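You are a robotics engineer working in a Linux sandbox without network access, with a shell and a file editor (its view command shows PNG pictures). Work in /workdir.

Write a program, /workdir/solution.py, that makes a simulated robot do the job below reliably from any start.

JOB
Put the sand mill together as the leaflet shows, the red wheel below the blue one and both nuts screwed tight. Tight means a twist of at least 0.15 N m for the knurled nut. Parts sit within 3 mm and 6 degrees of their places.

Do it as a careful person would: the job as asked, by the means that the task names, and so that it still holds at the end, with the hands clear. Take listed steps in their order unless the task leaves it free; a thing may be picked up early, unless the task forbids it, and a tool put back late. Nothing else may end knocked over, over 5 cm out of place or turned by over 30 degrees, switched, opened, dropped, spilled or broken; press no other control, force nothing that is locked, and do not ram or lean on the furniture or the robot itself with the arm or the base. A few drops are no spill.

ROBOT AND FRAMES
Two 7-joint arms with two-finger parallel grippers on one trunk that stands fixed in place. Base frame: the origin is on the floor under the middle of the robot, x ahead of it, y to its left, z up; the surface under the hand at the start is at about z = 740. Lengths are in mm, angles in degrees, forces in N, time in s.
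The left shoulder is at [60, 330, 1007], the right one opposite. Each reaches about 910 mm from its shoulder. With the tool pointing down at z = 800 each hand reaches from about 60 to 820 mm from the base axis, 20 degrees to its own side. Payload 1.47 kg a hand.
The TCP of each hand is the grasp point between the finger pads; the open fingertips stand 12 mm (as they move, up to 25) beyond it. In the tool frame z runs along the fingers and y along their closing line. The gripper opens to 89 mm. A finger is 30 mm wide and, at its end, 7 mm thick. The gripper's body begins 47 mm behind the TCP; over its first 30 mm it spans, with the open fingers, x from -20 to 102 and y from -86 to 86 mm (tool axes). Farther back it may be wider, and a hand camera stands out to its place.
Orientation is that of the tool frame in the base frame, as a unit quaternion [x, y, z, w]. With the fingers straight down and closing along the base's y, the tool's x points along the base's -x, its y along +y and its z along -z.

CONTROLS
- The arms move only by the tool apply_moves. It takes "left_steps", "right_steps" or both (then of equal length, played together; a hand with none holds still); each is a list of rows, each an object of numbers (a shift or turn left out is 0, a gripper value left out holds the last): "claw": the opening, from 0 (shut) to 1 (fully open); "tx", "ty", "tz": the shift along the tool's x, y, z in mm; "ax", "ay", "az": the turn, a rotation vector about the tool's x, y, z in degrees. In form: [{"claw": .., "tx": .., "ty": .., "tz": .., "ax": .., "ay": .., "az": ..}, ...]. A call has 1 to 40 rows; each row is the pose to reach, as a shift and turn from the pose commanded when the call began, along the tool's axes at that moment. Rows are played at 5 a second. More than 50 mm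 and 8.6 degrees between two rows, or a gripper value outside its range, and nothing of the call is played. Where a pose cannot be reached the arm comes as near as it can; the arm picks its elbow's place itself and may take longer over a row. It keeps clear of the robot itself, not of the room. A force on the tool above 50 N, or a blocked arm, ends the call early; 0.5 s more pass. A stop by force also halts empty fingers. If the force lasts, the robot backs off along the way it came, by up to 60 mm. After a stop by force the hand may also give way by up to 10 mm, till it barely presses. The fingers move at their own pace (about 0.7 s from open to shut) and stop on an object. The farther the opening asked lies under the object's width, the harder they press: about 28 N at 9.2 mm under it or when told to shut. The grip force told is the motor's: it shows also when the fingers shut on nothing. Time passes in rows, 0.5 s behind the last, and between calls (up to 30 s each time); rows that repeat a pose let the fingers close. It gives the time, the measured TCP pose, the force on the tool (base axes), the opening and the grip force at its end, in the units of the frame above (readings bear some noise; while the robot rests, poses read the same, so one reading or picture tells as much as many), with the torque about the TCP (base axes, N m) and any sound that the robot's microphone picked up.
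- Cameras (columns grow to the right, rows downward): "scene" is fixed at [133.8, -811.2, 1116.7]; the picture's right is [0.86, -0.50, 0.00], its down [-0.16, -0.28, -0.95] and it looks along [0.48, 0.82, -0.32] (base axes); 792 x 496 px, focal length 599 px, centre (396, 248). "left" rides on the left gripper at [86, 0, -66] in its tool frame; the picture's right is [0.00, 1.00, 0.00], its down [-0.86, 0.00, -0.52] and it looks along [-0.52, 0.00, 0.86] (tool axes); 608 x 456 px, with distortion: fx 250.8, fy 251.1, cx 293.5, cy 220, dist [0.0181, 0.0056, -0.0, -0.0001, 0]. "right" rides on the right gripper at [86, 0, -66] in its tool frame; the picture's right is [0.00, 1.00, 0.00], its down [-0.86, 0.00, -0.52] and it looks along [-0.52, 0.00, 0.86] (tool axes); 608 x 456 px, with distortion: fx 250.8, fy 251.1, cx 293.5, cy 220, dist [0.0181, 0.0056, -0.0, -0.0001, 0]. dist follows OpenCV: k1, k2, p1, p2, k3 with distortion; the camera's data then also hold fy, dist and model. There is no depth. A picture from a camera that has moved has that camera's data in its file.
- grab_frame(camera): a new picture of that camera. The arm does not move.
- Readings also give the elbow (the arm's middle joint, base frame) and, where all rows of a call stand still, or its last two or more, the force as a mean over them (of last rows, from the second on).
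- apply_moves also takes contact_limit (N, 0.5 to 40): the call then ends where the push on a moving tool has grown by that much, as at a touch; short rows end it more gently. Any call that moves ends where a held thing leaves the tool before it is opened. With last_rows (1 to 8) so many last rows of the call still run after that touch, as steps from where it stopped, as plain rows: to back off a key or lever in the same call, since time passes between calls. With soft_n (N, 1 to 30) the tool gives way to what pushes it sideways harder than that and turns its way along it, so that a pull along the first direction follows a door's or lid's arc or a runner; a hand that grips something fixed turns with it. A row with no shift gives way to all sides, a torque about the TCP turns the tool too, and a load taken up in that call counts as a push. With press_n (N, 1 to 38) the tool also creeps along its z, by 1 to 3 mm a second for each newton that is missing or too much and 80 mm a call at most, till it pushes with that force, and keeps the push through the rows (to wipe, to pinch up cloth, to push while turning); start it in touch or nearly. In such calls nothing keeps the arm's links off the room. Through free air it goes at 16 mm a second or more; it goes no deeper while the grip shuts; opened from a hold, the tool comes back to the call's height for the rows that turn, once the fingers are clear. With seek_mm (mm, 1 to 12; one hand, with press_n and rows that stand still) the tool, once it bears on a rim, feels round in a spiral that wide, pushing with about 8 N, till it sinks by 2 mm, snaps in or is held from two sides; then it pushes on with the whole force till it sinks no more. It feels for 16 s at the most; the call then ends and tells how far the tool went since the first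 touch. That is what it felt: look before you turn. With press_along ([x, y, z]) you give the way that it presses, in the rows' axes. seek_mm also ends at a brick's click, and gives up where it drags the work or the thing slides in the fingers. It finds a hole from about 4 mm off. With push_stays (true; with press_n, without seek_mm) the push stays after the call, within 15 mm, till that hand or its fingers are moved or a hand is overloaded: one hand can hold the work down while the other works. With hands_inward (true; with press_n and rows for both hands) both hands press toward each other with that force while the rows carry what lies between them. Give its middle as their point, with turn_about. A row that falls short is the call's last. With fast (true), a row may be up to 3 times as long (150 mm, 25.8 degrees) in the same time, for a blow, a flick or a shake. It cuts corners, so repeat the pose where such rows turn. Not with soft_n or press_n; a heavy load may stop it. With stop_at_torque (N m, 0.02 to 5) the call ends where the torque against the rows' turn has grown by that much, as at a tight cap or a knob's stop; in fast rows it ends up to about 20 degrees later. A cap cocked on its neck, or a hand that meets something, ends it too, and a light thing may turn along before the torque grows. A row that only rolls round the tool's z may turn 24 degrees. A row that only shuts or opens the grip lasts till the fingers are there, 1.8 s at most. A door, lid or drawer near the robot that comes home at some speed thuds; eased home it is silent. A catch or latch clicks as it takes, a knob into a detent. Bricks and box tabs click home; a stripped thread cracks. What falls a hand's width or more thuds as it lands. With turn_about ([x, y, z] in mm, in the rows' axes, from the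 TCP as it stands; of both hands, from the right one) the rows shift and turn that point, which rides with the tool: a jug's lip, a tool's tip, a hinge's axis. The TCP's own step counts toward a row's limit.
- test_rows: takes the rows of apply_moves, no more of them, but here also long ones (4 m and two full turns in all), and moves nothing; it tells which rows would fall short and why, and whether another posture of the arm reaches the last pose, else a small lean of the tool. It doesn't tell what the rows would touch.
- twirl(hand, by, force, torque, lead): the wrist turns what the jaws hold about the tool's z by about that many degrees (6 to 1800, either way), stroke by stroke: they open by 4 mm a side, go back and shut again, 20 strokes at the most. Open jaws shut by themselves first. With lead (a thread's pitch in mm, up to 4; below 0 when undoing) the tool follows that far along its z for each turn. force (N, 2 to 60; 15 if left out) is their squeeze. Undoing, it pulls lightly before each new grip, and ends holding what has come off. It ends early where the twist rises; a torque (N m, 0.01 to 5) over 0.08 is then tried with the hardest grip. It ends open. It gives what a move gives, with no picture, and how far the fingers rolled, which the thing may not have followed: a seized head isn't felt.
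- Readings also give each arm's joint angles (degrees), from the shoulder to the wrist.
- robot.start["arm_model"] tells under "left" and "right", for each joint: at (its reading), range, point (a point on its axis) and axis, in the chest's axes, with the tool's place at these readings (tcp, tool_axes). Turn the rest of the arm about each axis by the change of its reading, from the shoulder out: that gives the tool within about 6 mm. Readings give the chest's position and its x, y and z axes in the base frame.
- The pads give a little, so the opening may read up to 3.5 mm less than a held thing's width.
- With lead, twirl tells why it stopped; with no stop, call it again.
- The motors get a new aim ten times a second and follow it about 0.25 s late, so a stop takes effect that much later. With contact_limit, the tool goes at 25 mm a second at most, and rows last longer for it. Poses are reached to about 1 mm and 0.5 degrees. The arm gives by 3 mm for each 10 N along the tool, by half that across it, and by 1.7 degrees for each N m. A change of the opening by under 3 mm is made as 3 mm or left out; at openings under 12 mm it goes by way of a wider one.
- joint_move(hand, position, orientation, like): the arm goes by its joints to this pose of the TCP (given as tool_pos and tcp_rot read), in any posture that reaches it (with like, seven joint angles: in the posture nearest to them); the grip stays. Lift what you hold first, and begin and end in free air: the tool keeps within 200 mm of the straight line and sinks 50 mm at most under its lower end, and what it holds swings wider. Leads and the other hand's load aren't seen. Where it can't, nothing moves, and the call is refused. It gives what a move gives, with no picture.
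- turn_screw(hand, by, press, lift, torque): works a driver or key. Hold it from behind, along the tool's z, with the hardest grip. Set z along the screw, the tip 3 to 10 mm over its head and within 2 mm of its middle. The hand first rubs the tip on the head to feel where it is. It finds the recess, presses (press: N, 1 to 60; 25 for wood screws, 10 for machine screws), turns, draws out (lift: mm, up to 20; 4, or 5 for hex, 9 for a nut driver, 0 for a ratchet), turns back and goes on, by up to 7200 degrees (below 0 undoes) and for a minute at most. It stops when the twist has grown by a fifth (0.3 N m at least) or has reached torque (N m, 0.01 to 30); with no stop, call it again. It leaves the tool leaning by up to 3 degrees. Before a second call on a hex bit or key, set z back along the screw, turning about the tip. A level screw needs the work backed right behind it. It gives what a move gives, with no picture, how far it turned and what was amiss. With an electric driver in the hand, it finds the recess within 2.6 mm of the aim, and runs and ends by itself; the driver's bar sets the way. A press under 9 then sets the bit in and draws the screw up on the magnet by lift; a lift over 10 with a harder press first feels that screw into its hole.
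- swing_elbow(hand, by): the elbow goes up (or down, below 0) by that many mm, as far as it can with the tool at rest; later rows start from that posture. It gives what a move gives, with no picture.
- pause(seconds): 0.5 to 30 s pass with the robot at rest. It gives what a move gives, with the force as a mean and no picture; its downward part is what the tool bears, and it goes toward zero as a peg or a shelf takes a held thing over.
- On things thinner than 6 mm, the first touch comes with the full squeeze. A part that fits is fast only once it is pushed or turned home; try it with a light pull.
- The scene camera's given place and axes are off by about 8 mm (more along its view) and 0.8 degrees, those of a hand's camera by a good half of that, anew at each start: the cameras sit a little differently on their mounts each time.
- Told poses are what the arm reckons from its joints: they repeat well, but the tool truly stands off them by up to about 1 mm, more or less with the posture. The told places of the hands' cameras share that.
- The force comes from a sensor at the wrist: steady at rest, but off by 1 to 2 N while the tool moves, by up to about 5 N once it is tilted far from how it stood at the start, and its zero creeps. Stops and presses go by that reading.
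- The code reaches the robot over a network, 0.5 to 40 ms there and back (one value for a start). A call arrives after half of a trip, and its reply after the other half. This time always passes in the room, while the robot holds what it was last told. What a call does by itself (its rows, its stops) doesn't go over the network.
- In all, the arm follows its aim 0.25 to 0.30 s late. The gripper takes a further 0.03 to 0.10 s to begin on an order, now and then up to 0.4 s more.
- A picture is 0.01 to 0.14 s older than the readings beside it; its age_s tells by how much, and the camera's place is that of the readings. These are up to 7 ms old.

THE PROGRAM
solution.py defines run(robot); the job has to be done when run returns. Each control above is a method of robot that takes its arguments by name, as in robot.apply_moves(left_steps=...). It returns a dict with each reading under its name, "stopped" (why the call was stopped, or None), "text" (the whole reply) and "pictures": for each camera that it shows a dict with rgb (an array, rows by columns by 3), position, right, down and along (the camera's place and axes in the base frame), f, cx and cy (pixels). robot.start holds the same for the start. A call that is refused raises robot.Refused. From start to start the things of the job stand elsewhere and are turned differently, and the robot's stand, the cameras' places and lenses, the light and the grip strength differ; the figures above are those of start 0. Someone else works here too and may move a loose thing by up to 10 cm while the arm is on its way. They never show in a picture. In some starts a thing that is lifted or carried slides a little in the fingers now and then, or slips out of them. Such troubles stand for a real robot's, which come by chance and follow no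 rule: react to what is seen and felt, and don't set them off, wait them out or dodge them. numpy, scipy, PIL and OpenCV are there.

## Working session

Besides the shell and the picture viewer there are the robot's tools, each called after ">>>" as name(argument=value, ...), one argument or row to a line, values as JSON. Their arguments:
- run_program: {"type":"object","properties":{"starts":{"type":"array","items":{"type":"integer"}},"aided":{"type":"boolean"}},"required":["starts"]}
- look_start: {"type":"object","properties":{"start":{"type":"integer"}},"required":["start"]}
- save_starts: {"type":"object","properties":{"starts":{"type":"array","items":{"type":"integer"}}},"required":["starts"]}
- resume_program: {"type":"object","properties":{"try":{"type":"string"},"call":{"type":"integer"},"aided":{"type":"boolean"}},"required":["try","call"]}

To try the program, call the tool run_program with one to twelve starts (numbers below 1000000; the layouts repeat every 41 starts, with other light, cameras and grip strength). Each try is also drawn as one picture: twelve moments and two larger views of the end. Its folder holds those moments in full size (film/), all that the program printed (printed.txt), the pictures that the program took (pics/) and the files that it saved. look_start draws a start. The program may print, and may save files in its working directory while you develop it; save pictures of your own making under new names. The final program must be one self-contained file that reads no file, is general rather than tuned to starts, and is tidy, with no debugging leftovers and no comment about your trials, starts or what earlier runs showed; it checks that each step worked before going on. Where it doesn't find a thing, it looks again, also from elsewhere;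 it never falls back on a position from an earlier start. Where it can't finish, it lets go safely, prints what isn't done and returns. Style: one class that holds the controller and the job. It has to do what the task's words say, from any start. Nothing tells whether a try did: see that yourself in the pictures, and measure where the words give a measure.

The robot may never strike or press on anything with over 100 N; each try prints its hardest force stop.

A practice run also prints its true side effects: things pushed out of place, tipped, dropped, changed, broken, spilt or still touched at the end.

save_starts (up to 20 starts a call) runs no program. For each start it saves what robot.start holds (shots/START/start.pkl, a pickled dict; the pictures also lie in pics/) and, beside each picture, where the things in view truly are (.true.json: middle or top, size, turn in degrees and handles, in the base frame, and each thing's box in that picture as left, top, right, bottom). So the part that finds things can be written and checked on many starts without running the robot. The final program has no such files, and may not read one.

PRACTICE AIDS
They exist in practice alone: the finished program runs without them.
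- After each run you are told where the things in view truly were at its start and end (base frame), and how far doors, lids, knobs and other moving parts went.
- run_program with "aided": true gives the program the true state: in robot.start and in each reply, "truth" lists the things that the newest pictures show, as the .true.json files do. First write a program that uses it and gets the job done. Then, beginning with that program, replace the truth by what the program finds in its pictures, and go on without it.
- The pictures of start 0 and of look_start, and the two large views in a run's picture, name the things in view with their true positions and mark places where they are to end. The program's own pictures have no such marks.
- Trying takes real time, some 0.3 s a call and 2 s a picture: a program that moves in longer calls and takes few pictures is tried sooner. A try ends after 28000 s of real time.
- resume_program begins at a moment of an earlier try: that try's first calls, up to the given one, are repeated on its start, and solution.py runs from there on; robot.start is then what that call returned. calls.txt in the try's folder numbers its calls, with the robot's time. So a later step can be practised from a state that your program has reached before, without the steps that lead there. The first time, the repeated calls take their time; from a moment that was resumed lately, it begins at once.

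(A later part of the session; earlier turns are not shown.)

View /workdir/runs/033_start3/film.png

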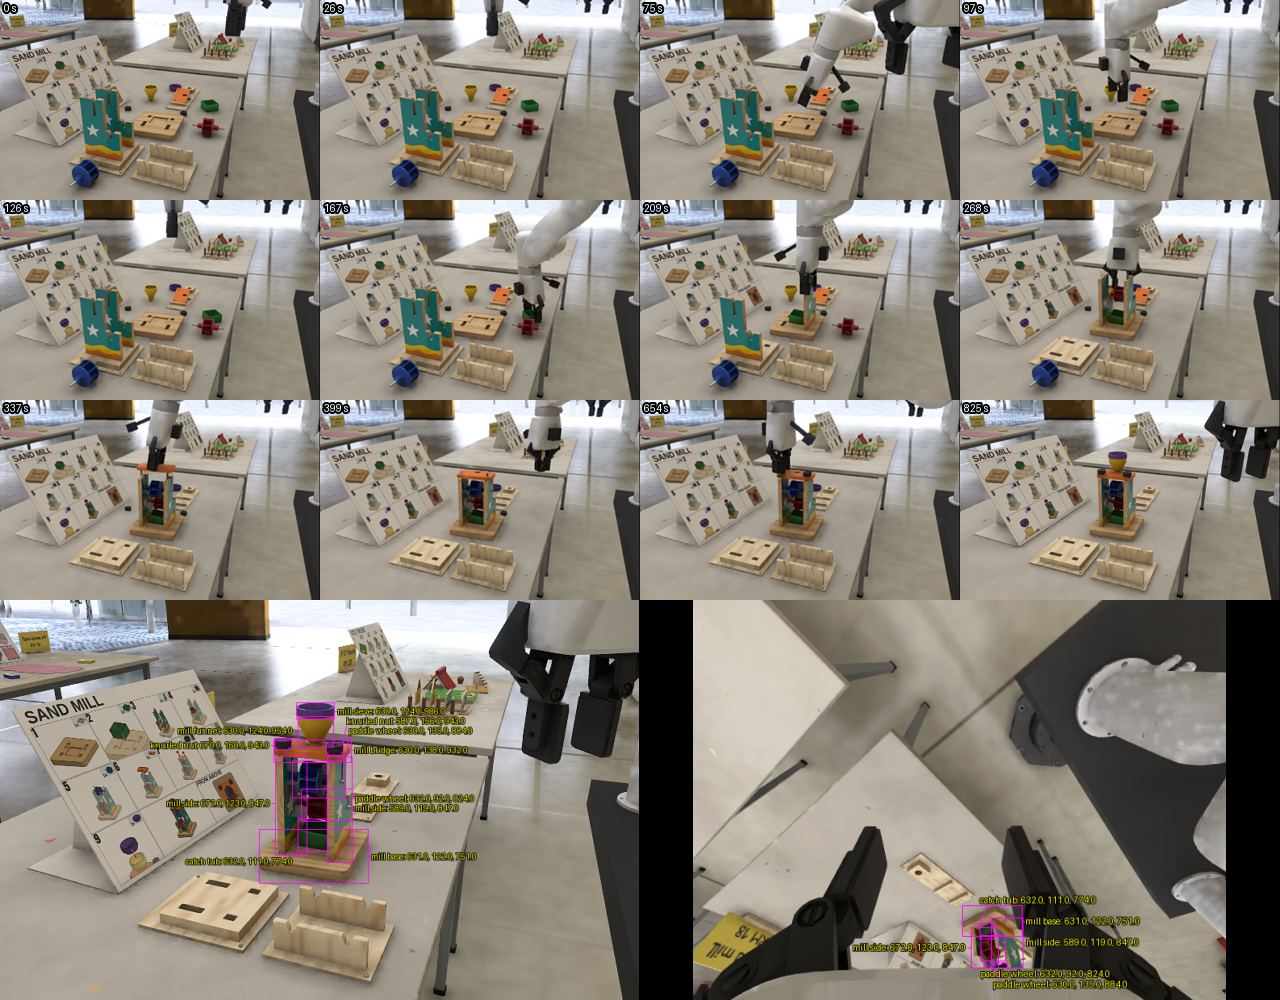

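```bash
cd /workdir && tail -32 runs/033_start3/log.txt | cut -c1-200; ls runs/033_start3/pics | tail -20; cat dev/ov.py
```

```text
  #312 look right v76 view-aim [-0.09  0.15  0.5 ] [-0.13  0.02  0.04]
   follow 0.95 0.95 [-0.02 -0.05 -0.08]
  grip [-0.05  0.02  0.06 -0.01 -0.03 -0.01] 0.95
  mill [ 0.07  0.17 -0.06  0.03  0.01  0.07] 0.89
  bearer funnel [ 0.32  0.02 -0.  ] 1.0
  off [ 0.12  0.05 -0.43] [ 0.15 -0.04  0.02]
  #313 796.3s cpu69 apply_moves r n1 {'contact_limit': 6} pos[630.5, 123.5, 1023.6] q[39, 38, 0, 60, -3, 62, 7] F[0.1, 0.2, -0.1] M[-0.02, 0.02, 0.01] w58.1/26.4  miss[ 0.02 -0.09 -0.57][-0.15  0.01 -
  lag [ 0.08 -0.25]
  #314 798.0s cpu69 apply_moves r n6 {'contact_limit': 6} pos[630.7, 123.6, 1011.3] q[39, 38, 0, 63, -3, 59, 8] F[-0.5, -0.6, 4.3] M[-0.04, 0.1, 0.02] w58.1/26.7  miss[0.22 0.01 4.13][-0.01 -0.06  0.0
  short [ 0.28 -0.15  0.13]
  #315 799.6s cpu69 apply_moves r n2  pos[630.7, 123.6, 1011.3] q[39, 38, 0, 63, -3, 59, 8] F[0.4, 0.0, 0.2] M[0.0, 0.06, 0.03] w66.7/0.0  miss[0. 0. 0.][ 0. -0. -0.]
  #316 800.8s cpu69 apply_moves r n3  pos[619.7, 116.9, 1039.7] q[39, 35, 0, 64, -3, 62, 8] F[0.3, 0.3, 0.0] M[-0.05, 0.05, 0.01] w66.7/0.0  miss[-0.84 -0.2  -4.46][-0.  0. -0.]
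  #317 801.5s cpu69 apply_moves r n1  pos[621.2, 116.9, 1044.5] q[39, 35, 1, 62, -3, 63, 8] F[0.4, 0.3, 0.0] M[-0.04, 0.04, 0.01] w66.7/0.0  miss[ 0.66 -0.2   0.34][-0.  0. -0.]
  #318 look right v77 view-aim [ 0.66 -0.2   0.34] [-0.02 -0.07 -0.04]
  mill [ 0.12 -0.14 -0.12  0.03  0.   -0.04] 0.92
   follow 1.0 1.0 [ 0.14 -0.15 -0.01]
  placed sieve [ 0.13 -0.14 -0.01] 0.03 1.0
  #319 803.1s cpu69 joint_move r n0  pos[566.0, 73.5, 1134.0] q[39, 20, 1, 71, -3, 69, 7] F[0.3, 0.2, 0.1] M[-0.03, 0.04, 0.02] w66.7/0.0  miss[ 0.19  0.04 -0.16][ 0.07 -0.24  0.02]
  #320 805.7s cpu69 joint_move r n0  pos[298.9, -500.3, 1090.0] q[-35, -36, 0, 128, 0, 87, 95] F[0.2, -0.1, 0.2] M[0.02, 0.03, 0.01] w66.7/0.1  miss[-1.1 -0.3  0. ][-0.05  0.1  -0.2 ]
  #321 808.7s cpu69 joint_move l n0  pos[400.7, 101.0, 1150.3] q[32, -11, 2, 99, 0, 92, 124] F[0.0, 0.2, 0.2] M[-0.03, 0.0, 0.02] w34.3/0.1  miss[0.7 1.  0.3][ 0.   -0.16  0.08]
  #322 811.2s cpu69 joint_move l n0  pos[565.0, 8.0, 1002.5] q[50, 36, 0, 71, -46, 94, 116] F[0.1, 0.7, 0.7] M[-0.14, 0.06, -0.04] w34.3/0.1  miss[-0.32 -0.42  1.23][-0.16 -0.08  0.02]
  #323 look left v78 view-aim [-0.32 -0.42  1.23] [-0.13 -0.02  0.09]
  #324 815.1s cpu70 joint_move l n0  pos[538.7, 153.6, 1031.1] q[21, -15, 0, 137, 0, 24, 0] F[0.0, 0.2, 0.3] M[-0.03, 0.02, -0.01] w34.3/0.2  miss[-0.1  -0.95 -0.16][-0.02  0.12 -0.19]
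  #325 look left v79 view-aim [-0.1  -0.95 -0.16] [ 0.02  0.12 -0.24]
  #326 818.2s cpu70 joint_move l n0  pos[653.1, 248.6, 1001.4] q[-10, 36, 0, 72, 46, 93, -116] F[0.1, 0.4, 0.1] M[-0.02, -0.01, 0.01] w34.3/0.0  miss[ 0.06 -0.85  0.13][-0.15 -0.01  0.16]
  #327 look left v80 view-aim [ 0.06 -0.85  0.13] [-0.15  0.03  0.08]
  mill [-0.87 -1.   -0.93  0.1   0.05  0.15] 0.87
   follow 0.99 0.99 [ 0.23 -0.47 -0.87]
  placed sieve [ 0.25 -0.44 -0.87] 0.17 0.99
   follow 0.86 0.86 [-0.21  0.26  0.  ]
  placed red wheel [-0.21  0.26  0.  ] 0.27 0.86
  #328 824.6s cpu71 joint_move l n0  pos[300.1, 499.5, 1089.9] q[-36, -36, 0, 128, 0, 87, 94] F[0.4, 0.3, 0.0] M[-0.05, 0.05, 0.03] w34.3/0.0  miss[ 0.1 -0.5 -0.1][ 0.05  0.1  -0.16]
328_right.json
328_right.png
338_right.json
338_right.png
342_right.json
342_right.png
347_right.json
347_right.png
351_right.json
351_right.png
353_right.json
353_right.png
359_right.json
359_right.png
364_left.json
364_left.png
366_left.json
366_left.png
368_left.json
368_left.png
"""ov.py run call[:focus[:half]] ... : overlays (state after the look) on the pictures taken at these calls"""
from lib import *
kit=make_kit(); d=load(sys.argv[1]); ims=[]; size=int(os.environ.get('S',480))
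for a in sys.argv[2:]:
    a=a.split(':'); call=int(a[0]); i=[p['call'] for p in d['pics']].index(call); v=d['view'](i)
    s=d['snap'].get(call+1,d['snap'][call]); P=dict(s['poses']); h=d['snap'][call]['held'] and (s['held'] or d['snap'][call]['held'])
    if h and h.hand==v.hand: P[h.name]=v.tool@inv(h.hold.tool)
    items={n:(kit[n.split()[0]].form,T) for n,T in P.items()}
    focus=a[1].replace('_',' ') if len(a)>1 and a[1] else None
    if focus:
        c=project(v,put(items[focus][1],items[focus][0].centre)); r=float(a[2]) if len(a)>2 else 1.15*items[focus][0].radius*250/norm(put(items[focus][1],items[focus][0].centre)-v.pose[:3,3])
        crop=np.r_[c-r,c+r]
    else: crop=np.array([0,0,608,456.])
    sc=size/(crop[2]-crop[0]); M=np.array([[sc,0,-crop[0]*sc],[0,sc,-crop[1]*sc]])
    im=cv2.warpAffine(np.clip(v.rgb*(170/np.percentile(v.rgb,80)),0,255).astype(np.uint8),M,(size,int(round((crop[3]-crop[1])*sc))),flags=cv2.INTER_CUBIC)
    if not os.environ.get('RAW'):
      for n,(f,T) in items.items():
        e=contour(f,T,v,[it for m,it in items.items() if m!=n])
        for p,o in zip(e.pixels,e.outline): cv2.circle(im,tuple(np.round((p-crop[:2])*sc*8).astype(int)),7,(255,0,255) if o else (0,255,255),-1,cv2.LINE_AA,3)
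    ims.append(im)
tile(ims,'/workdir/v/a.png',min(len(ims),int(os.environ.get('C',2))))
```

```bash
cd /workdir && cat src/30_parts.py src/40_plans.py
```

```text
# ---------------------------------------------------------------- the kit

RACK_SLOTS = (rot_z(-90), pose((0, 70, 0)) @ rot_z(-90))

STEPS = {  # in the leaflet's order: each part's seat in the mill's frame, and the parts that bear it
    "tub": (pose((0, -10.5, -5)), ()),
    "side 1": (pose((-41.5, -0.5, 0)), ()),
    "side 2": (pose((41.5, -0.5, 0)), ()),
    "red wheel": (pose((0, -30, 62)) @ rot_y(90), ("side 1", "side 2")),
    "blue wheel": (pose((0, 13, 122)) @ rot_y(90), ("side 1", "side 2")),
    "bridge": (pose((0, 17.5, 165)), ("side 1", "side 2")),
    "nut 1": (pose((-41.5, 36.5, 175)), ("bridge",)),
    "nut 2": (pose((41.5, 36.5, 175)), ("bridge",)),
    "funnel": (pose((0, 2.5, 161)), ("bridge",)),
    "sieve": (pose((0, 2.5, 214)), ("funnel",))}

SOUGHT = ("red wheel", "blue wheel", "tub", "bridge", "funnel", "sieve", "side 1", "side 2", "nut 1", "nut 2")  # the plainest first


def make_kind(colours, solids, rests=(EYE,), holds=(), twins=(EYE,), entry=0.0, period=360, ways=1, level=False, screwed=False):
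    """A kind of part.

    It `rests` on the table in these ways, most often in the first; `holds` are grips on it; `twins` turn it into
    itself; it goes `entry` deep into its seat. Its outline repeats after `period`, and may be mistaken in so many
    `ways`. A `level` part always stands upright, and a `screwed` one is seated by turning the upright tool.
    """
    form = shape(*solids)
    rests = [shifted(rest, -put(rest, form.centre) * (1, 1, 0) - UP * put(rest, form.edges[:, :3])[:, 2].min()) for rest in rests]
    holds = [variant(hold, depth=30 - put(inv(hold.tool), form.cloud)[:, 2].min()) for hold in holds]
    return Record(colours=colours, form=form, rests=rests, holds=holds, twins=np.array(twins), entry=entry,
                  period=period, ways=ways, level=level, screwed=screwed, round=solids[0].span is None)


def pinches(at, width, leans, flips=(0,), cost=0.0, spare=9.0):
    """Grips across the y axis of the frame `at`, leaning about it, in which the pads reach down to its origin.

    The open jaws stand wider than the part by `spare`.
    """
    holds = []
    for lean in leans:
        inset = np.clip(lean * 8 / 30, -8, 8)
        rise = 7 * np.cos(np.radians(lean)) + (15 - abs(inset)) * abs(np.sin(np.radians(lean)))
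        tool = at @ pose((0, 0, rise)) @ rot_y(lean) @ pose((-inset, 0, fingertip(width) - 7)) @ DOWN
        holds += [Record(tool=tool @ rot_z(flip), width=width, open=width + spare, cost=cost) for flip in flips]
    return holds


def side_solids(at=EYE):
    def slot(y, top, bottom):
        return [(y + 7.5, top), (y + 3.5, top - 8), (y + 3.5, bottom), (y - 3.5, bottom), (y - 3.5, top - 8), (y - 7.5, top)]

    def tenon(front, rear):
        return [(front, 0), (front, -13), (front + 2, -15), (rear - 2, -15), (rear, -13), (rear, 0)]

    outline = ([(-53.5, 0)] + tenon(-42, -26) + tenon(8, 44) + [(53.5, 0), (53.5, 165)] + slot(13.5, 165, 119)
               + [(-11.5, 165), (-11.5, 80)] + slot(-29.5, 80, 59) + [(-53.5, 80)])
    return [solid([outline], (-6, 6), at @ rot_z(90) @ rot_x(90), creases=(0, 1)),
            turned((0, 165), (3, 165), (3, 185), (2, 186), (0, 186), at=at @ pose((0, 37, 0)))]


def make_kit():
    """The kinds of parts by name, and under "rack" both sides as they stand in it."""
    def height(z):
        return pose((0, 0, z))

    def under(z):
        return height(z) @ rot_y(180)

    slots = [oblong(12.2, length, at=(x, y)) for x in (-41.5, 41.5) for y, length in ((25.5, 36.2), (-34.5, 16.2))]
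    holes = [circle(3.4, (-41.5, 19), 16), circle(3.4, (41.5, 19), 16), circle(9.2, (0, -15))]
    half_wheel = [(0, 52), (3, 52), (3, 34.5), (4.4, 34.5), (8, 31), (8, 16), (27.8, 16), (27.8, 13.5), (26, 13.5)]
    painted, any_yaw, both = ("teal", "wood", "yellow", "orange"), spun(range(0, 360, 15)), (0, 180)
    slight, steep, any_lean = (0, -10, 10, -20, 20, -32, 32), (-45, 45, -60, 60), (0, -20, 20, -45, 45, 60)
    kit = {
        "base": make_kind(
            ("wood",), [solid([oblong(150, 155, 12.5), oblong(55.4, 55.4, at=(0, -10.5))] + slots, (-22, 0), creases=(1,)),
                        block((-52, -50, -22), (52, 50, -16)), block((-29, -40, -22), (29, 19, -5))],
            (EYE,), pinches(pose((0, 25.5, -9)) @ rot_z(90), 70.8, slight, both, spare=5.2), period=90, ways=4, level=True),
        "rack": make_kind(painted, side_solids(RACK_SLOTS[0]) + side_solids(RACK_SLOTS[1]), ways=3, level=True),
        "side": make_kind(
            painted, side_solids(), (rot_y(90), rot_y(-90), EYE, rot_x(-90)),
            pinches(pose((0, 21, 124)), 65, slight, both) + pinches(pose((0, 8, 134)) @ rot_z(90), 12, (-45,), both, 3.0)
            + [hold for face in (-1, 1) for hold in pinches(pose((-5 * face, 21, 135)) @ rot_y(90 * face), 65,
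                                                            (-30 * face, -45 * face), both)], entry=15, ways=2),
        "tub": make_kind(
            ("green",), [solid([oblong(54, 54, 5.5), oblong(49, 49, 3)], (1.2, 29.4), creases=(1,), rounded=True),
                         solid([oblong(49.5, 49.5, 3)], (1.2, 2.5)), block((-20, -20, 0), (20, 20, 2))],
            (EYE, rot_y(90), rot_y(180)), pinches(height(10), 54, slight + steep) + pinches(under(20), 54, any_lean),
            spun(range(0, 360, 90)), entry=5),
        "bridge": make_kind(
            ("orange",), [solid([oblong(110, 58, 7.3)] + holes, (0, 10), creases=(0, 1))], (EYE,),
            pinches(height(-3), 58, slight, both) + pinches(height(1.8), 58, slight, both, 1.0), entry=21, ways=2),
        "nut": make_kind(
            ("black",), [turned((0, 0), (7.2, 0), (7.2, 3), (12.4, 3), (12.4, 13), (0, 13))], (EYE, rot_y(90), rot_y(180)),
            pinches(height(2), 25.5, slight + steep) + pinches(under(11), 25.5, any_lean)
            + [hold for end in (height(2), under(11)) for hold in pinches(end @ pose((4.5, 0, 0)), 25.5, (66,))],
            any_yaw, entry=11, screwed=True),
        "funnel": make_kind(
            ("yellow",), [turned((0, 0), (7.1, 0), (8.6, 2), (8.6, 14), (13.8, 14), (13.8, 18), (10.6, 18), (27.4, 48),
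                                 (27.4, 62), (24.6, 62), (24.6, 49), (0, 14))],
            (EYE, rot_y(69), rot_y(88), rot_y(180)), pinches(height(44), 55, slight + steep) + pinches(under(60), 55, any_lean),
            any_yaw, entry=14),
        "sieve": make_kind(
            ("purple",), [turned((0, 0), (22.8, 0), (24.4, 9), (29, 9), (29, 21), (26, 21), (21, 3), (0, 3))],
            (EYE, rot_y(82), rot_y(180)), pinches(height(10), 58, slight) + pinches(under(19), 58, any_lean), any_yaw, entry=9)}
    rolls = spun(range(0, 360, 5))
    for colour, entry in (("red", 21), ("blue", 46)):
        kit[colour] = make_kind(
            (colour,), [turned(*half_wheel, *[(r, -z) for r, z in half_wheel[::-1]])], (rot_y(90), rot_y(55.4)),
            pinches(frame((10.5, 0, 0), [(0, 1, 0), (0, 0, 1), (1, 0, 0)]), 32, (0,))
            + [hold for lean in (30, 50, 70, 90) for hold in pinches(rot_y(lean) @ height(-12), 55.6, (0,), both, 4.0)], np.r_[rolls, rolls @ rot_x(180)],
            entry=entry, period=180, ways=3)
        edges = kit[colour].form.edges
        edges[np.abs(edges[:, 2]) < 13.4, 12] *= 0.25  # between the discs, the outline depends on how the paddles stand
    paint = np.array([(0, y, z) for y in (-46, -20, -4, 24, 47) for z in (32, 58, 85, 112, 142) if y > -10 or z < 60])
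    kit["side"].form.core = paint
    kit["rack"].form.core = np.vstack([put(slot, paint) for slot in RACK_SLOTS])
    kit["rack"].rests = [pose((0, -35, 22))]
    return kit


def make_fixtures():
    """The rack, the wheels' cradle and the bridge's stand, in the frame of the rack."""
    return [shape(block((-74, -38, -22), (85, 110, -16)), block((-62, -22, -22), (58, 92, -0.5))),
            shape(block((-260, -16, -22), (-100, 104, -16)), block((-250, 0, -22), (-110, 8, 23)), block((-250, 82, -22), (-110, 90, 23))),
            shape(block((-112, -570, -22), (-32, -345, -16)), block((-94, -557, -22), (-50, -513, 0)),
                  block((-107, -440, -22), (-37, -430, -4.5)), block((-107, -370, -22), (-37, -360, -4.5)))]


# ---------------------------------------------------------------- plans

LIFT = 25.0  # how far a part is lifted, beyond its entry, before it is carried


def standoff(hold, seated):
    """The step from a hold back to where the fingers are clear of the part: before it is taken, or once it is seated."""
    return pose((0, 0, -max(hold.depth, 35 if seated else 55)))


def spiral(radius):
    """Level shifts that wind outward to this radius and come back to the middle."""
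    shares = np.linspace(0, 1, 36) ** 0.7
    return np.r_[radius * shares[:, None] * np.c_[np.cos(19 * shares), np.sin(19 * shares), 0 * shares], np.zeros((3, 3))]


def tipped(seat, shift, tilt):
    """The tub's pose over its seat, shifted toward one corner along both sides, and with that corner lowest."""
    corner = pose((27, 27, 0))
    return nudged(seat, np.r_[shift, shift, 0, tilt * unit(np.array([-1, 1, 0]))], seat @ corner)


def aimed(point, away, leans):
    """Poses of a tool that points at a point from so far away, from above and leaning from all sides."""
    return np.array([pose(point) @ turn @ rot_y(lean) @ pose((0, 0, away)) @ DOWN
                     for lean in leans for turn in spun(range(0, 360, 20))])


def escape(points, others, ground):
    """The level shift that takes these points best away from the other things, and not beyond the outline `ground`."""
    def worth(shift):
        inside = cv2.pointPolygonTest(ground, tuple((points.mean(0) + shift)[:2]), True)
        return sum(clearance(points + share * shift, others, 30.0).min() for share in (0.2, 0.5, 1)) + min(inside, 40)

    return max(np.pad(circle(45), ((0, 0), (0, 1))), key=worth)


def toil(arm, tools, opening, obstacles):
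    """How hard each of these poses of the tool is for the arm: infinite if it is out of reach or doesn't keep clear."""
    q, strain = inverse(arm, tools)
    gaps = room(arm, q, gripper(opening), obstacles)
    cramp = 0.3 * norm(np.maximum(1 - gaps / 6, 0)) + 0.2 * np.maximum(1 - gaps[:, PADS:].min(1) / 25, 0)
    return np.where(gaps.min(1) > 0.7, strain / 2 + cramp, np.inf)


def hidden(tools, points, others):
    """For poses of the tool, whether one of the things stands between its camera and a point that goes with each."""
    sight = np.linspace(points, (tools @ MOUNT)[..., :3, 3], 12)[2:]
    return (clearance(sight.reshape(-1, 3), others) < 6).reshape(sight.shape[:-1]).any(0)


def effort(arm, kind, T, holds, others, seated):
    """For each hold on a part at pose T: how hard it is for the arm (infinite if it can't be), and the part's easiest twin."""
    twins = T @ kind.twins
    tools = twins[:, None] @ np.array([hold.tool for hold in holds])
    clear = tools @ np.array([standoff(hold, seated) for hold in holds])
    tilt = angle_between(tools[..., :3, 2], -UP)
    cost = np.where(tilt < (4 if seated and kind.screwed else 72), (tilt / 35) ** 2 + [hold.cost for hold in holds], np.inf)
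    if not seated:
        cost += 3 * hidden(clear, (tools @ (0, 0, 15, 1))[..., :3], others)
    for width, wide in {(hold.width, hold.open) for hold in holds}:
        for poses, opening, obstacles in ((tools, width, others), (tools, wide, others + [(kind.form, T)]),
                                          (clear, wide, others),
                                          (shifted(tools, (kind.entry + LIFT) * UP), width, others)):
            live = np.isfinite(cost) & [hold.width == width for hold in holds]
            if live.any():
                cost[live] += toil(arm, poses[live], opening, obstacles)
    return cost.min(0), twins[cost.argmin(0)]


def plan(arms, kind, start, seat, stops, others, held, whim):
    """The first leg of the easiest way for a part from pose `start` to its seat, if need be by way of stops on the table.

    With no seat, any stop is the goal. `whim` lets chance choose among ways that are nearly as easy.
    Returns the whole way's effort, the hand and the hold, the part's poses (as twins) at the leg's two ends and
    whether the leg ends in the seat; None if there is no way.
    """
    holds = kind.holds + ([held.hold] if held else [])
    poses = [start] + stops + ([] if seat is None else [seat])
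    tables = [[effort(arms[hand], kind, T, holds, others, T is seat) for hand in HANDS] for T in poses]
    cost = np.array([[table[0] for table in row] for row in tables]) + whim * np.random.random((len(poses), 2, len(holds)))
    if held:
        cost[:, :, -1] += np.where(np.arange(2) == HANDS.index(held.hand), 0, np.inf)
        cost[0, :, :-1], cost[0, HANDS.index(held.hand), -1] = np.inf, 0
    legs = (cost[:, None] + cost).reshape(len(poses), len(poses), -1) + 4
    if held:
        legs[1:, 1:, len(holds) - 1::len(holds)] = np.inf
    goals = range(1, len(poses)) if seat is None else [len(poses) - 1]
    total, before, _ = dijkstra(legs.min(2), indices=goals, return_predecessors=True, min_only=True)
    if np.isinf(total[0]):
        return None
    end = before[0]
    side, k = divmod(legs[0, end].argmin(), len(holds))
    return Record(effort=total[0], hand=HANDS[side], hold=holds[k], start=tables[0][side][1][k], end=tables[end][side][1][k],
                  seated=poses[end] is seat)


def table_grid(ground):
    """Points on the table, of which only the part within the outline `ground` is known."""
    grid = np.array([(x, y, TABLE) for x in np.arange(300, 800, 10.0) for y in np.arange(-400, 400, 10.0)])
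    return grid, np.array([cv2.pointPolygonTest(ground, tuple(point[:2]), True) for point in grid])


def table_stops(kind, rests, ground, others):
    """Poses in which a part could be set down, on a few free places that both hands reach."""
    grid, inside = table_grid(ground)
    gaps = np.minimum(clearance(grid + 4 * UP, others, 110.0), clearance(grid + 45 * UP, others, 110.0))
    worth = np.where(inside > 0, gaps - 0.15 * norm((grid - (470, 0, TABLE)) * (1, 1.5, 0)), -np.inf)
    stops = []
    for _ in range(3):
        place = grid[worth.argmax()]
        worth[norm(grid - place) < 90] = -np.inf
        for rest in rests:
            yaws = (0,) if kind.round and abs(rest[2, 2]) > 0.99 else range(0, kind.period, 40 if kind.period == 360 else 30)
            stops += [shifted(turn @ rest, place) for turn in spun(yaws)]
    return [T for T in stops if clearance(put(T, kind.form.cloud), others).min() > 12]


def strain_at(arms, kit, bases):
    """How strained the arms would be over the seats that leave them least choice, for each of these poses of the base."""
    def strain(name, hands, twin=EYE):
        kind = kit[name.split()[0]]
        tools = raised(bases @ STEPS[name][0] @ twin, kind.entry + LIFT + 10) @ kind.holds[0].tool
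        return np.min([inverse(arms[hand], tools @ turn)[1] for hand in hands for turn in spun((0, 180))], 0)

    return np.max([strain("side 1", ["left"]), strain("side 2", ["left"]), strain("red wheel", HANDS, rot_z(190)),
                   strain("nut 1", HANDS), strain("nut 2", HANDS)], 0)


def lane(base, B, shift):
    """Points round the foot of the base all along a shift."""
    foot = put(B, np.c_[thinned(base.form.edges[:, :2], 12), np.full(len(thinned(base.form.edges[:, :2], 12)), -19)])
    return (foot + np.linspace(0, shift, int(norm(shift) / 25) + 2)[:, None]).reshape(-1, 3)


def workplace(arms, kit, B, ground, fixtures, loose):
    """The shortest shift of the base that brings all seats within reach and has fewest loose parts in its way, or None."""
    grid, inside = table_grid(ground)
    shifts = (grid - B[:3, 3]) * (1, 1, 0)
    shifts = shifts[(norm(shifts) < 200) & (inside > 20)]
    strain = strain_at(arms, kit, shifted(np.tile(B, (len(shifts), 1, 1)), shifts))
    cost = norm(shifts) + 60 * strain
    shift, least = None, np.inf
    for k in np.argsort(cost):
        if cost[k] >= least:
            break
        points = lane(kit["base"], B, shifts[k])
        start = min(clearance(lane(kit["base"], B, 0 * shifts[k]), fixtures).min() - 1, 8)
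        if clearance(points, fixtures).min() > start:
            total = cost[k] + 40 * sum(clearance(points, [thing]).min() < 6 for thing in loose)
            if total < least:
                shift, least = shifts[k], total
    return shift


def route(arm, start, q_start, goal, balls, obstacles, margin, scattered):
    """Poses that lead clear of everything to the goal: the shortest way by the joints over poses in free air, or None.

    So many `scattered` poses are tried round each end, too.
    """
    nodes = [start, goal]
    for end in (start, goal):
        inward = unit((arm.points[0] - end[:3, 3]) * (1, 1, 0))
        nodes += [shifted(end, up * UP + back * inward) for up in (40, 90, 150, 220, 300) for back in (0, 70, 170)]
        nodes += [backed(end, by) for by in (60, 130)]
        nodes += [nudged(end, x, pose(end[:3, 3])) for x in np.random.normal((0, 0, 50, 0, 0, 0), (70, 70, 50, 10, 10, 15), (scattered, 6))]
    nodes += [pose((x, arm.side * y, 1150), (0, 0, yaw)) @ DOWN for x, y in ((350, 430), (400, 100)) for yaw in (-90, 90, 180)]
    nodes = np.array(nodes)
    q, strain = inverse(arm, nodes)
    if np.isinf(strain[1]):
        return None
    q[0], strain[0] = q_start, 0
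    usable = np.isfinite(strain) & ((room(arm, q, balls, obstacles).min(1) > 2) | (np.arange(len(q)) < 2))
    nodes, q = nodes[usable], q[usable]

    def free(q):
        """The tool's places, and its clearance from the things and its height over the table."""
        T = forward(arm, q)[0]
        return T[:, :3, 3], np.c_[room(arm, q, balls, obstacles).min(1), (placed(balls, T)[..., 2] - balls[:, 3]).min(1) - TABLE]

    ends, spare = free(q[:2])
    lengths = np.abs(q[:, None] - q) @ (1, 1, 1, 1, 0.6, 0.6, 0.3) + 6
    clear = set()
    while True:
        total, before = dijkstra(lengths, indices=1, return_predecessors=True)
        if np.isinf(total[0]):
            return None
        path = [0]
        while path[-1] != 1:
            path.append(before[path[-1]])
        for a, b in (leg for leg in zip(path, path[1:]) if leg not in clear):
            places, gaps = free(sweep(arm, q[a], q[b]))
            need = np.minimum((spare - 2 + 0.3 * norm(places[:, None] - ends)[..., None]).min(1), (margin, 75))
            if (norm(places - np.linspace(places[0], places[-1], len(places))).max() > 150
                    or places[:, 2].min() < places[[0, -1], 2].min() - 35 or (gaps < need).any()):
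                lengths[a, b] = lengths[b, a] = np.inf
                break
            clear.add((a, b))
        else:
            return list(nodes[path[1:]])
```

```bash
cd /workdir && for d in runs/033_* runs/027_* runs/028_*; do echo -n "$d: "; grep -B40 "placed tub" $d/log.txt | grep -E "short|placed tub" | head -4 | tr '\n' ' '; echo; done 2>/dev/null | cut -c1-200; S=640 python3 dev/ov.py 033_start3 94:tub 84:tub 2>&1 | tail -3 || true; (cd dev && S=640 python3 ov.py 033_start3 94:tub 84:tub)
```

```text
runs/033_start11:   short [ 1.05 -0.3  -0.59]   placed tub [ 0.54 -0.37 -0.07] 0.08 0.94 
runs/033_start13:   short [ 0.76 -0.43  3.92]   short [-3.54  3.77 -0.48]   placed tub [-0.4   0.6   0.02] 0.07 0.82 
runs/033_start2:   short [ 0.56 -0.5   3.46]   short [-5.04  6.8  -1.04]   placed tub [ 0.    0.54 -0.03] 0.26 0.77 
runs/033_start21:   short [ 0.21 -0.45  4.43]   short [-6.09  0.95 -0.27]   placed tub [-0.8   0.25  0.04] 0.18 0.83 
runs/033_start24:   short [ 1.22 -0.01 -0.69]   placed tub [ 0.35  0.21 -0.04] 0.16 0.83 
runs/033_start3:   short [ 0.28 -0.53  0.94]   placed tub [-0.08 -0.54  0.03] 0.32 0.89 
runs/033_start39:   short [0.69 0.65 3.56]   short [ 4.79 -6.05 -0.44]   placed tub [ 0.3  -0.64  0.03] 0.07 0.81 
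runs/033_start5:   short [0.5  0.84 0.17]   placed tub [0.23 0.71 0.09] 0.11 0.82 
runs/033_start7:   short [-0.32  0.64 -0.67]   placed tub [ 0.16  0.25 -0.04] 0.15 0.94   short [-0.1  -0.81 -0.12]   placed tub [-0.19  0.24 -0.04] 0.2 0.8 
runs/033_start8:   short [0.7  0.41 4.35]   short [ 4.5  -2.79 -0.45]   placed tub [ 0.68 -0.54  0.03] 0.1 0.83 
runs/027_start17:   short [0.42 0.31 4.07]   short [-4.88 -5.19 -0.13]   placed tub [-0.69 -0.69  0.05] 0.3 0.81 
runs/027_start19:   short [ 0.47  0.21 -1.11]   placed tub [ 0.81 -0.03 -0.66] 1.88 0.89 
runs/027_start20:   short [ 0.54  0.13 -0.72]   placed tub [-0.34  0.26 -0.07] 0.21 0.85 
runs/027_start21:   short [ 0.88 -0.19 -1.02]   placed tub [-0.32 -0.55 -0.17] 0.13 0.83 
runs/027_start23:   short [1.21 0.   1.38]   placed tub [0.14 0.7  0.3 ] 0.23 0.78 
runs/027_start25:   short [ 0.86  0.28 -0.16]   placed tub [ 0.47  0.41 -0.01] 0.13 0.99 
runs/027_start26:   short [0.72 0.42 4.55]   short [-4.68 -3.88 -0.35]   placed tub [-0.65 -0.65 -0.02] 0.21 0.8 
runs/027_start28:   short [-0.45  0.44  0.13]   placed tub [-0.08  0.45 -0.  ] 0.23 0.83 
runs/028_start21:   short [0.42 0.39 4.55]   short [-5.98  0.69  0.05]   placed tub [-0.83  0.26  0.04] 0.15 0.84 
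runs/028_start30:   short [0.66 0.24 0.02]   placed tub [ 0.18  0.82 -0.18] 0.13 0.85 
runs/028_start31:   short [ 0.42 -0.13  0.59]   placed tub [0.59 0.01 0.11] 0.04 0.8 
runs/028_start32:   short [0.   0.26 4.12]   short [-4.3   3.96 -0.68]   placed tub [-0.63  0.49  0.04] 0.17 0.83 
runs/028_start33:   short [ 0.44  0.87 -0.03]   placed tub [ 0.64  0.43 -0.04] 0.13 0.84 
runs/028_start35:   short [-0.21 -0.15 -0.07]   placed tub [-0.23  0.07 -0.01] 0.12 0.84 
runs/028_start37:   short [ 0.37  0.31 -0.55]   placed tub [ 0.73  0.16 -0.14] 0.08 0.98 
runs/028_start38:   short [0.8  0.6  3.66]   short [ 2.9  -5.9  -1.14]   placed tub [ 0.51 -0.5  -0.04] 0.17 0.84 
```

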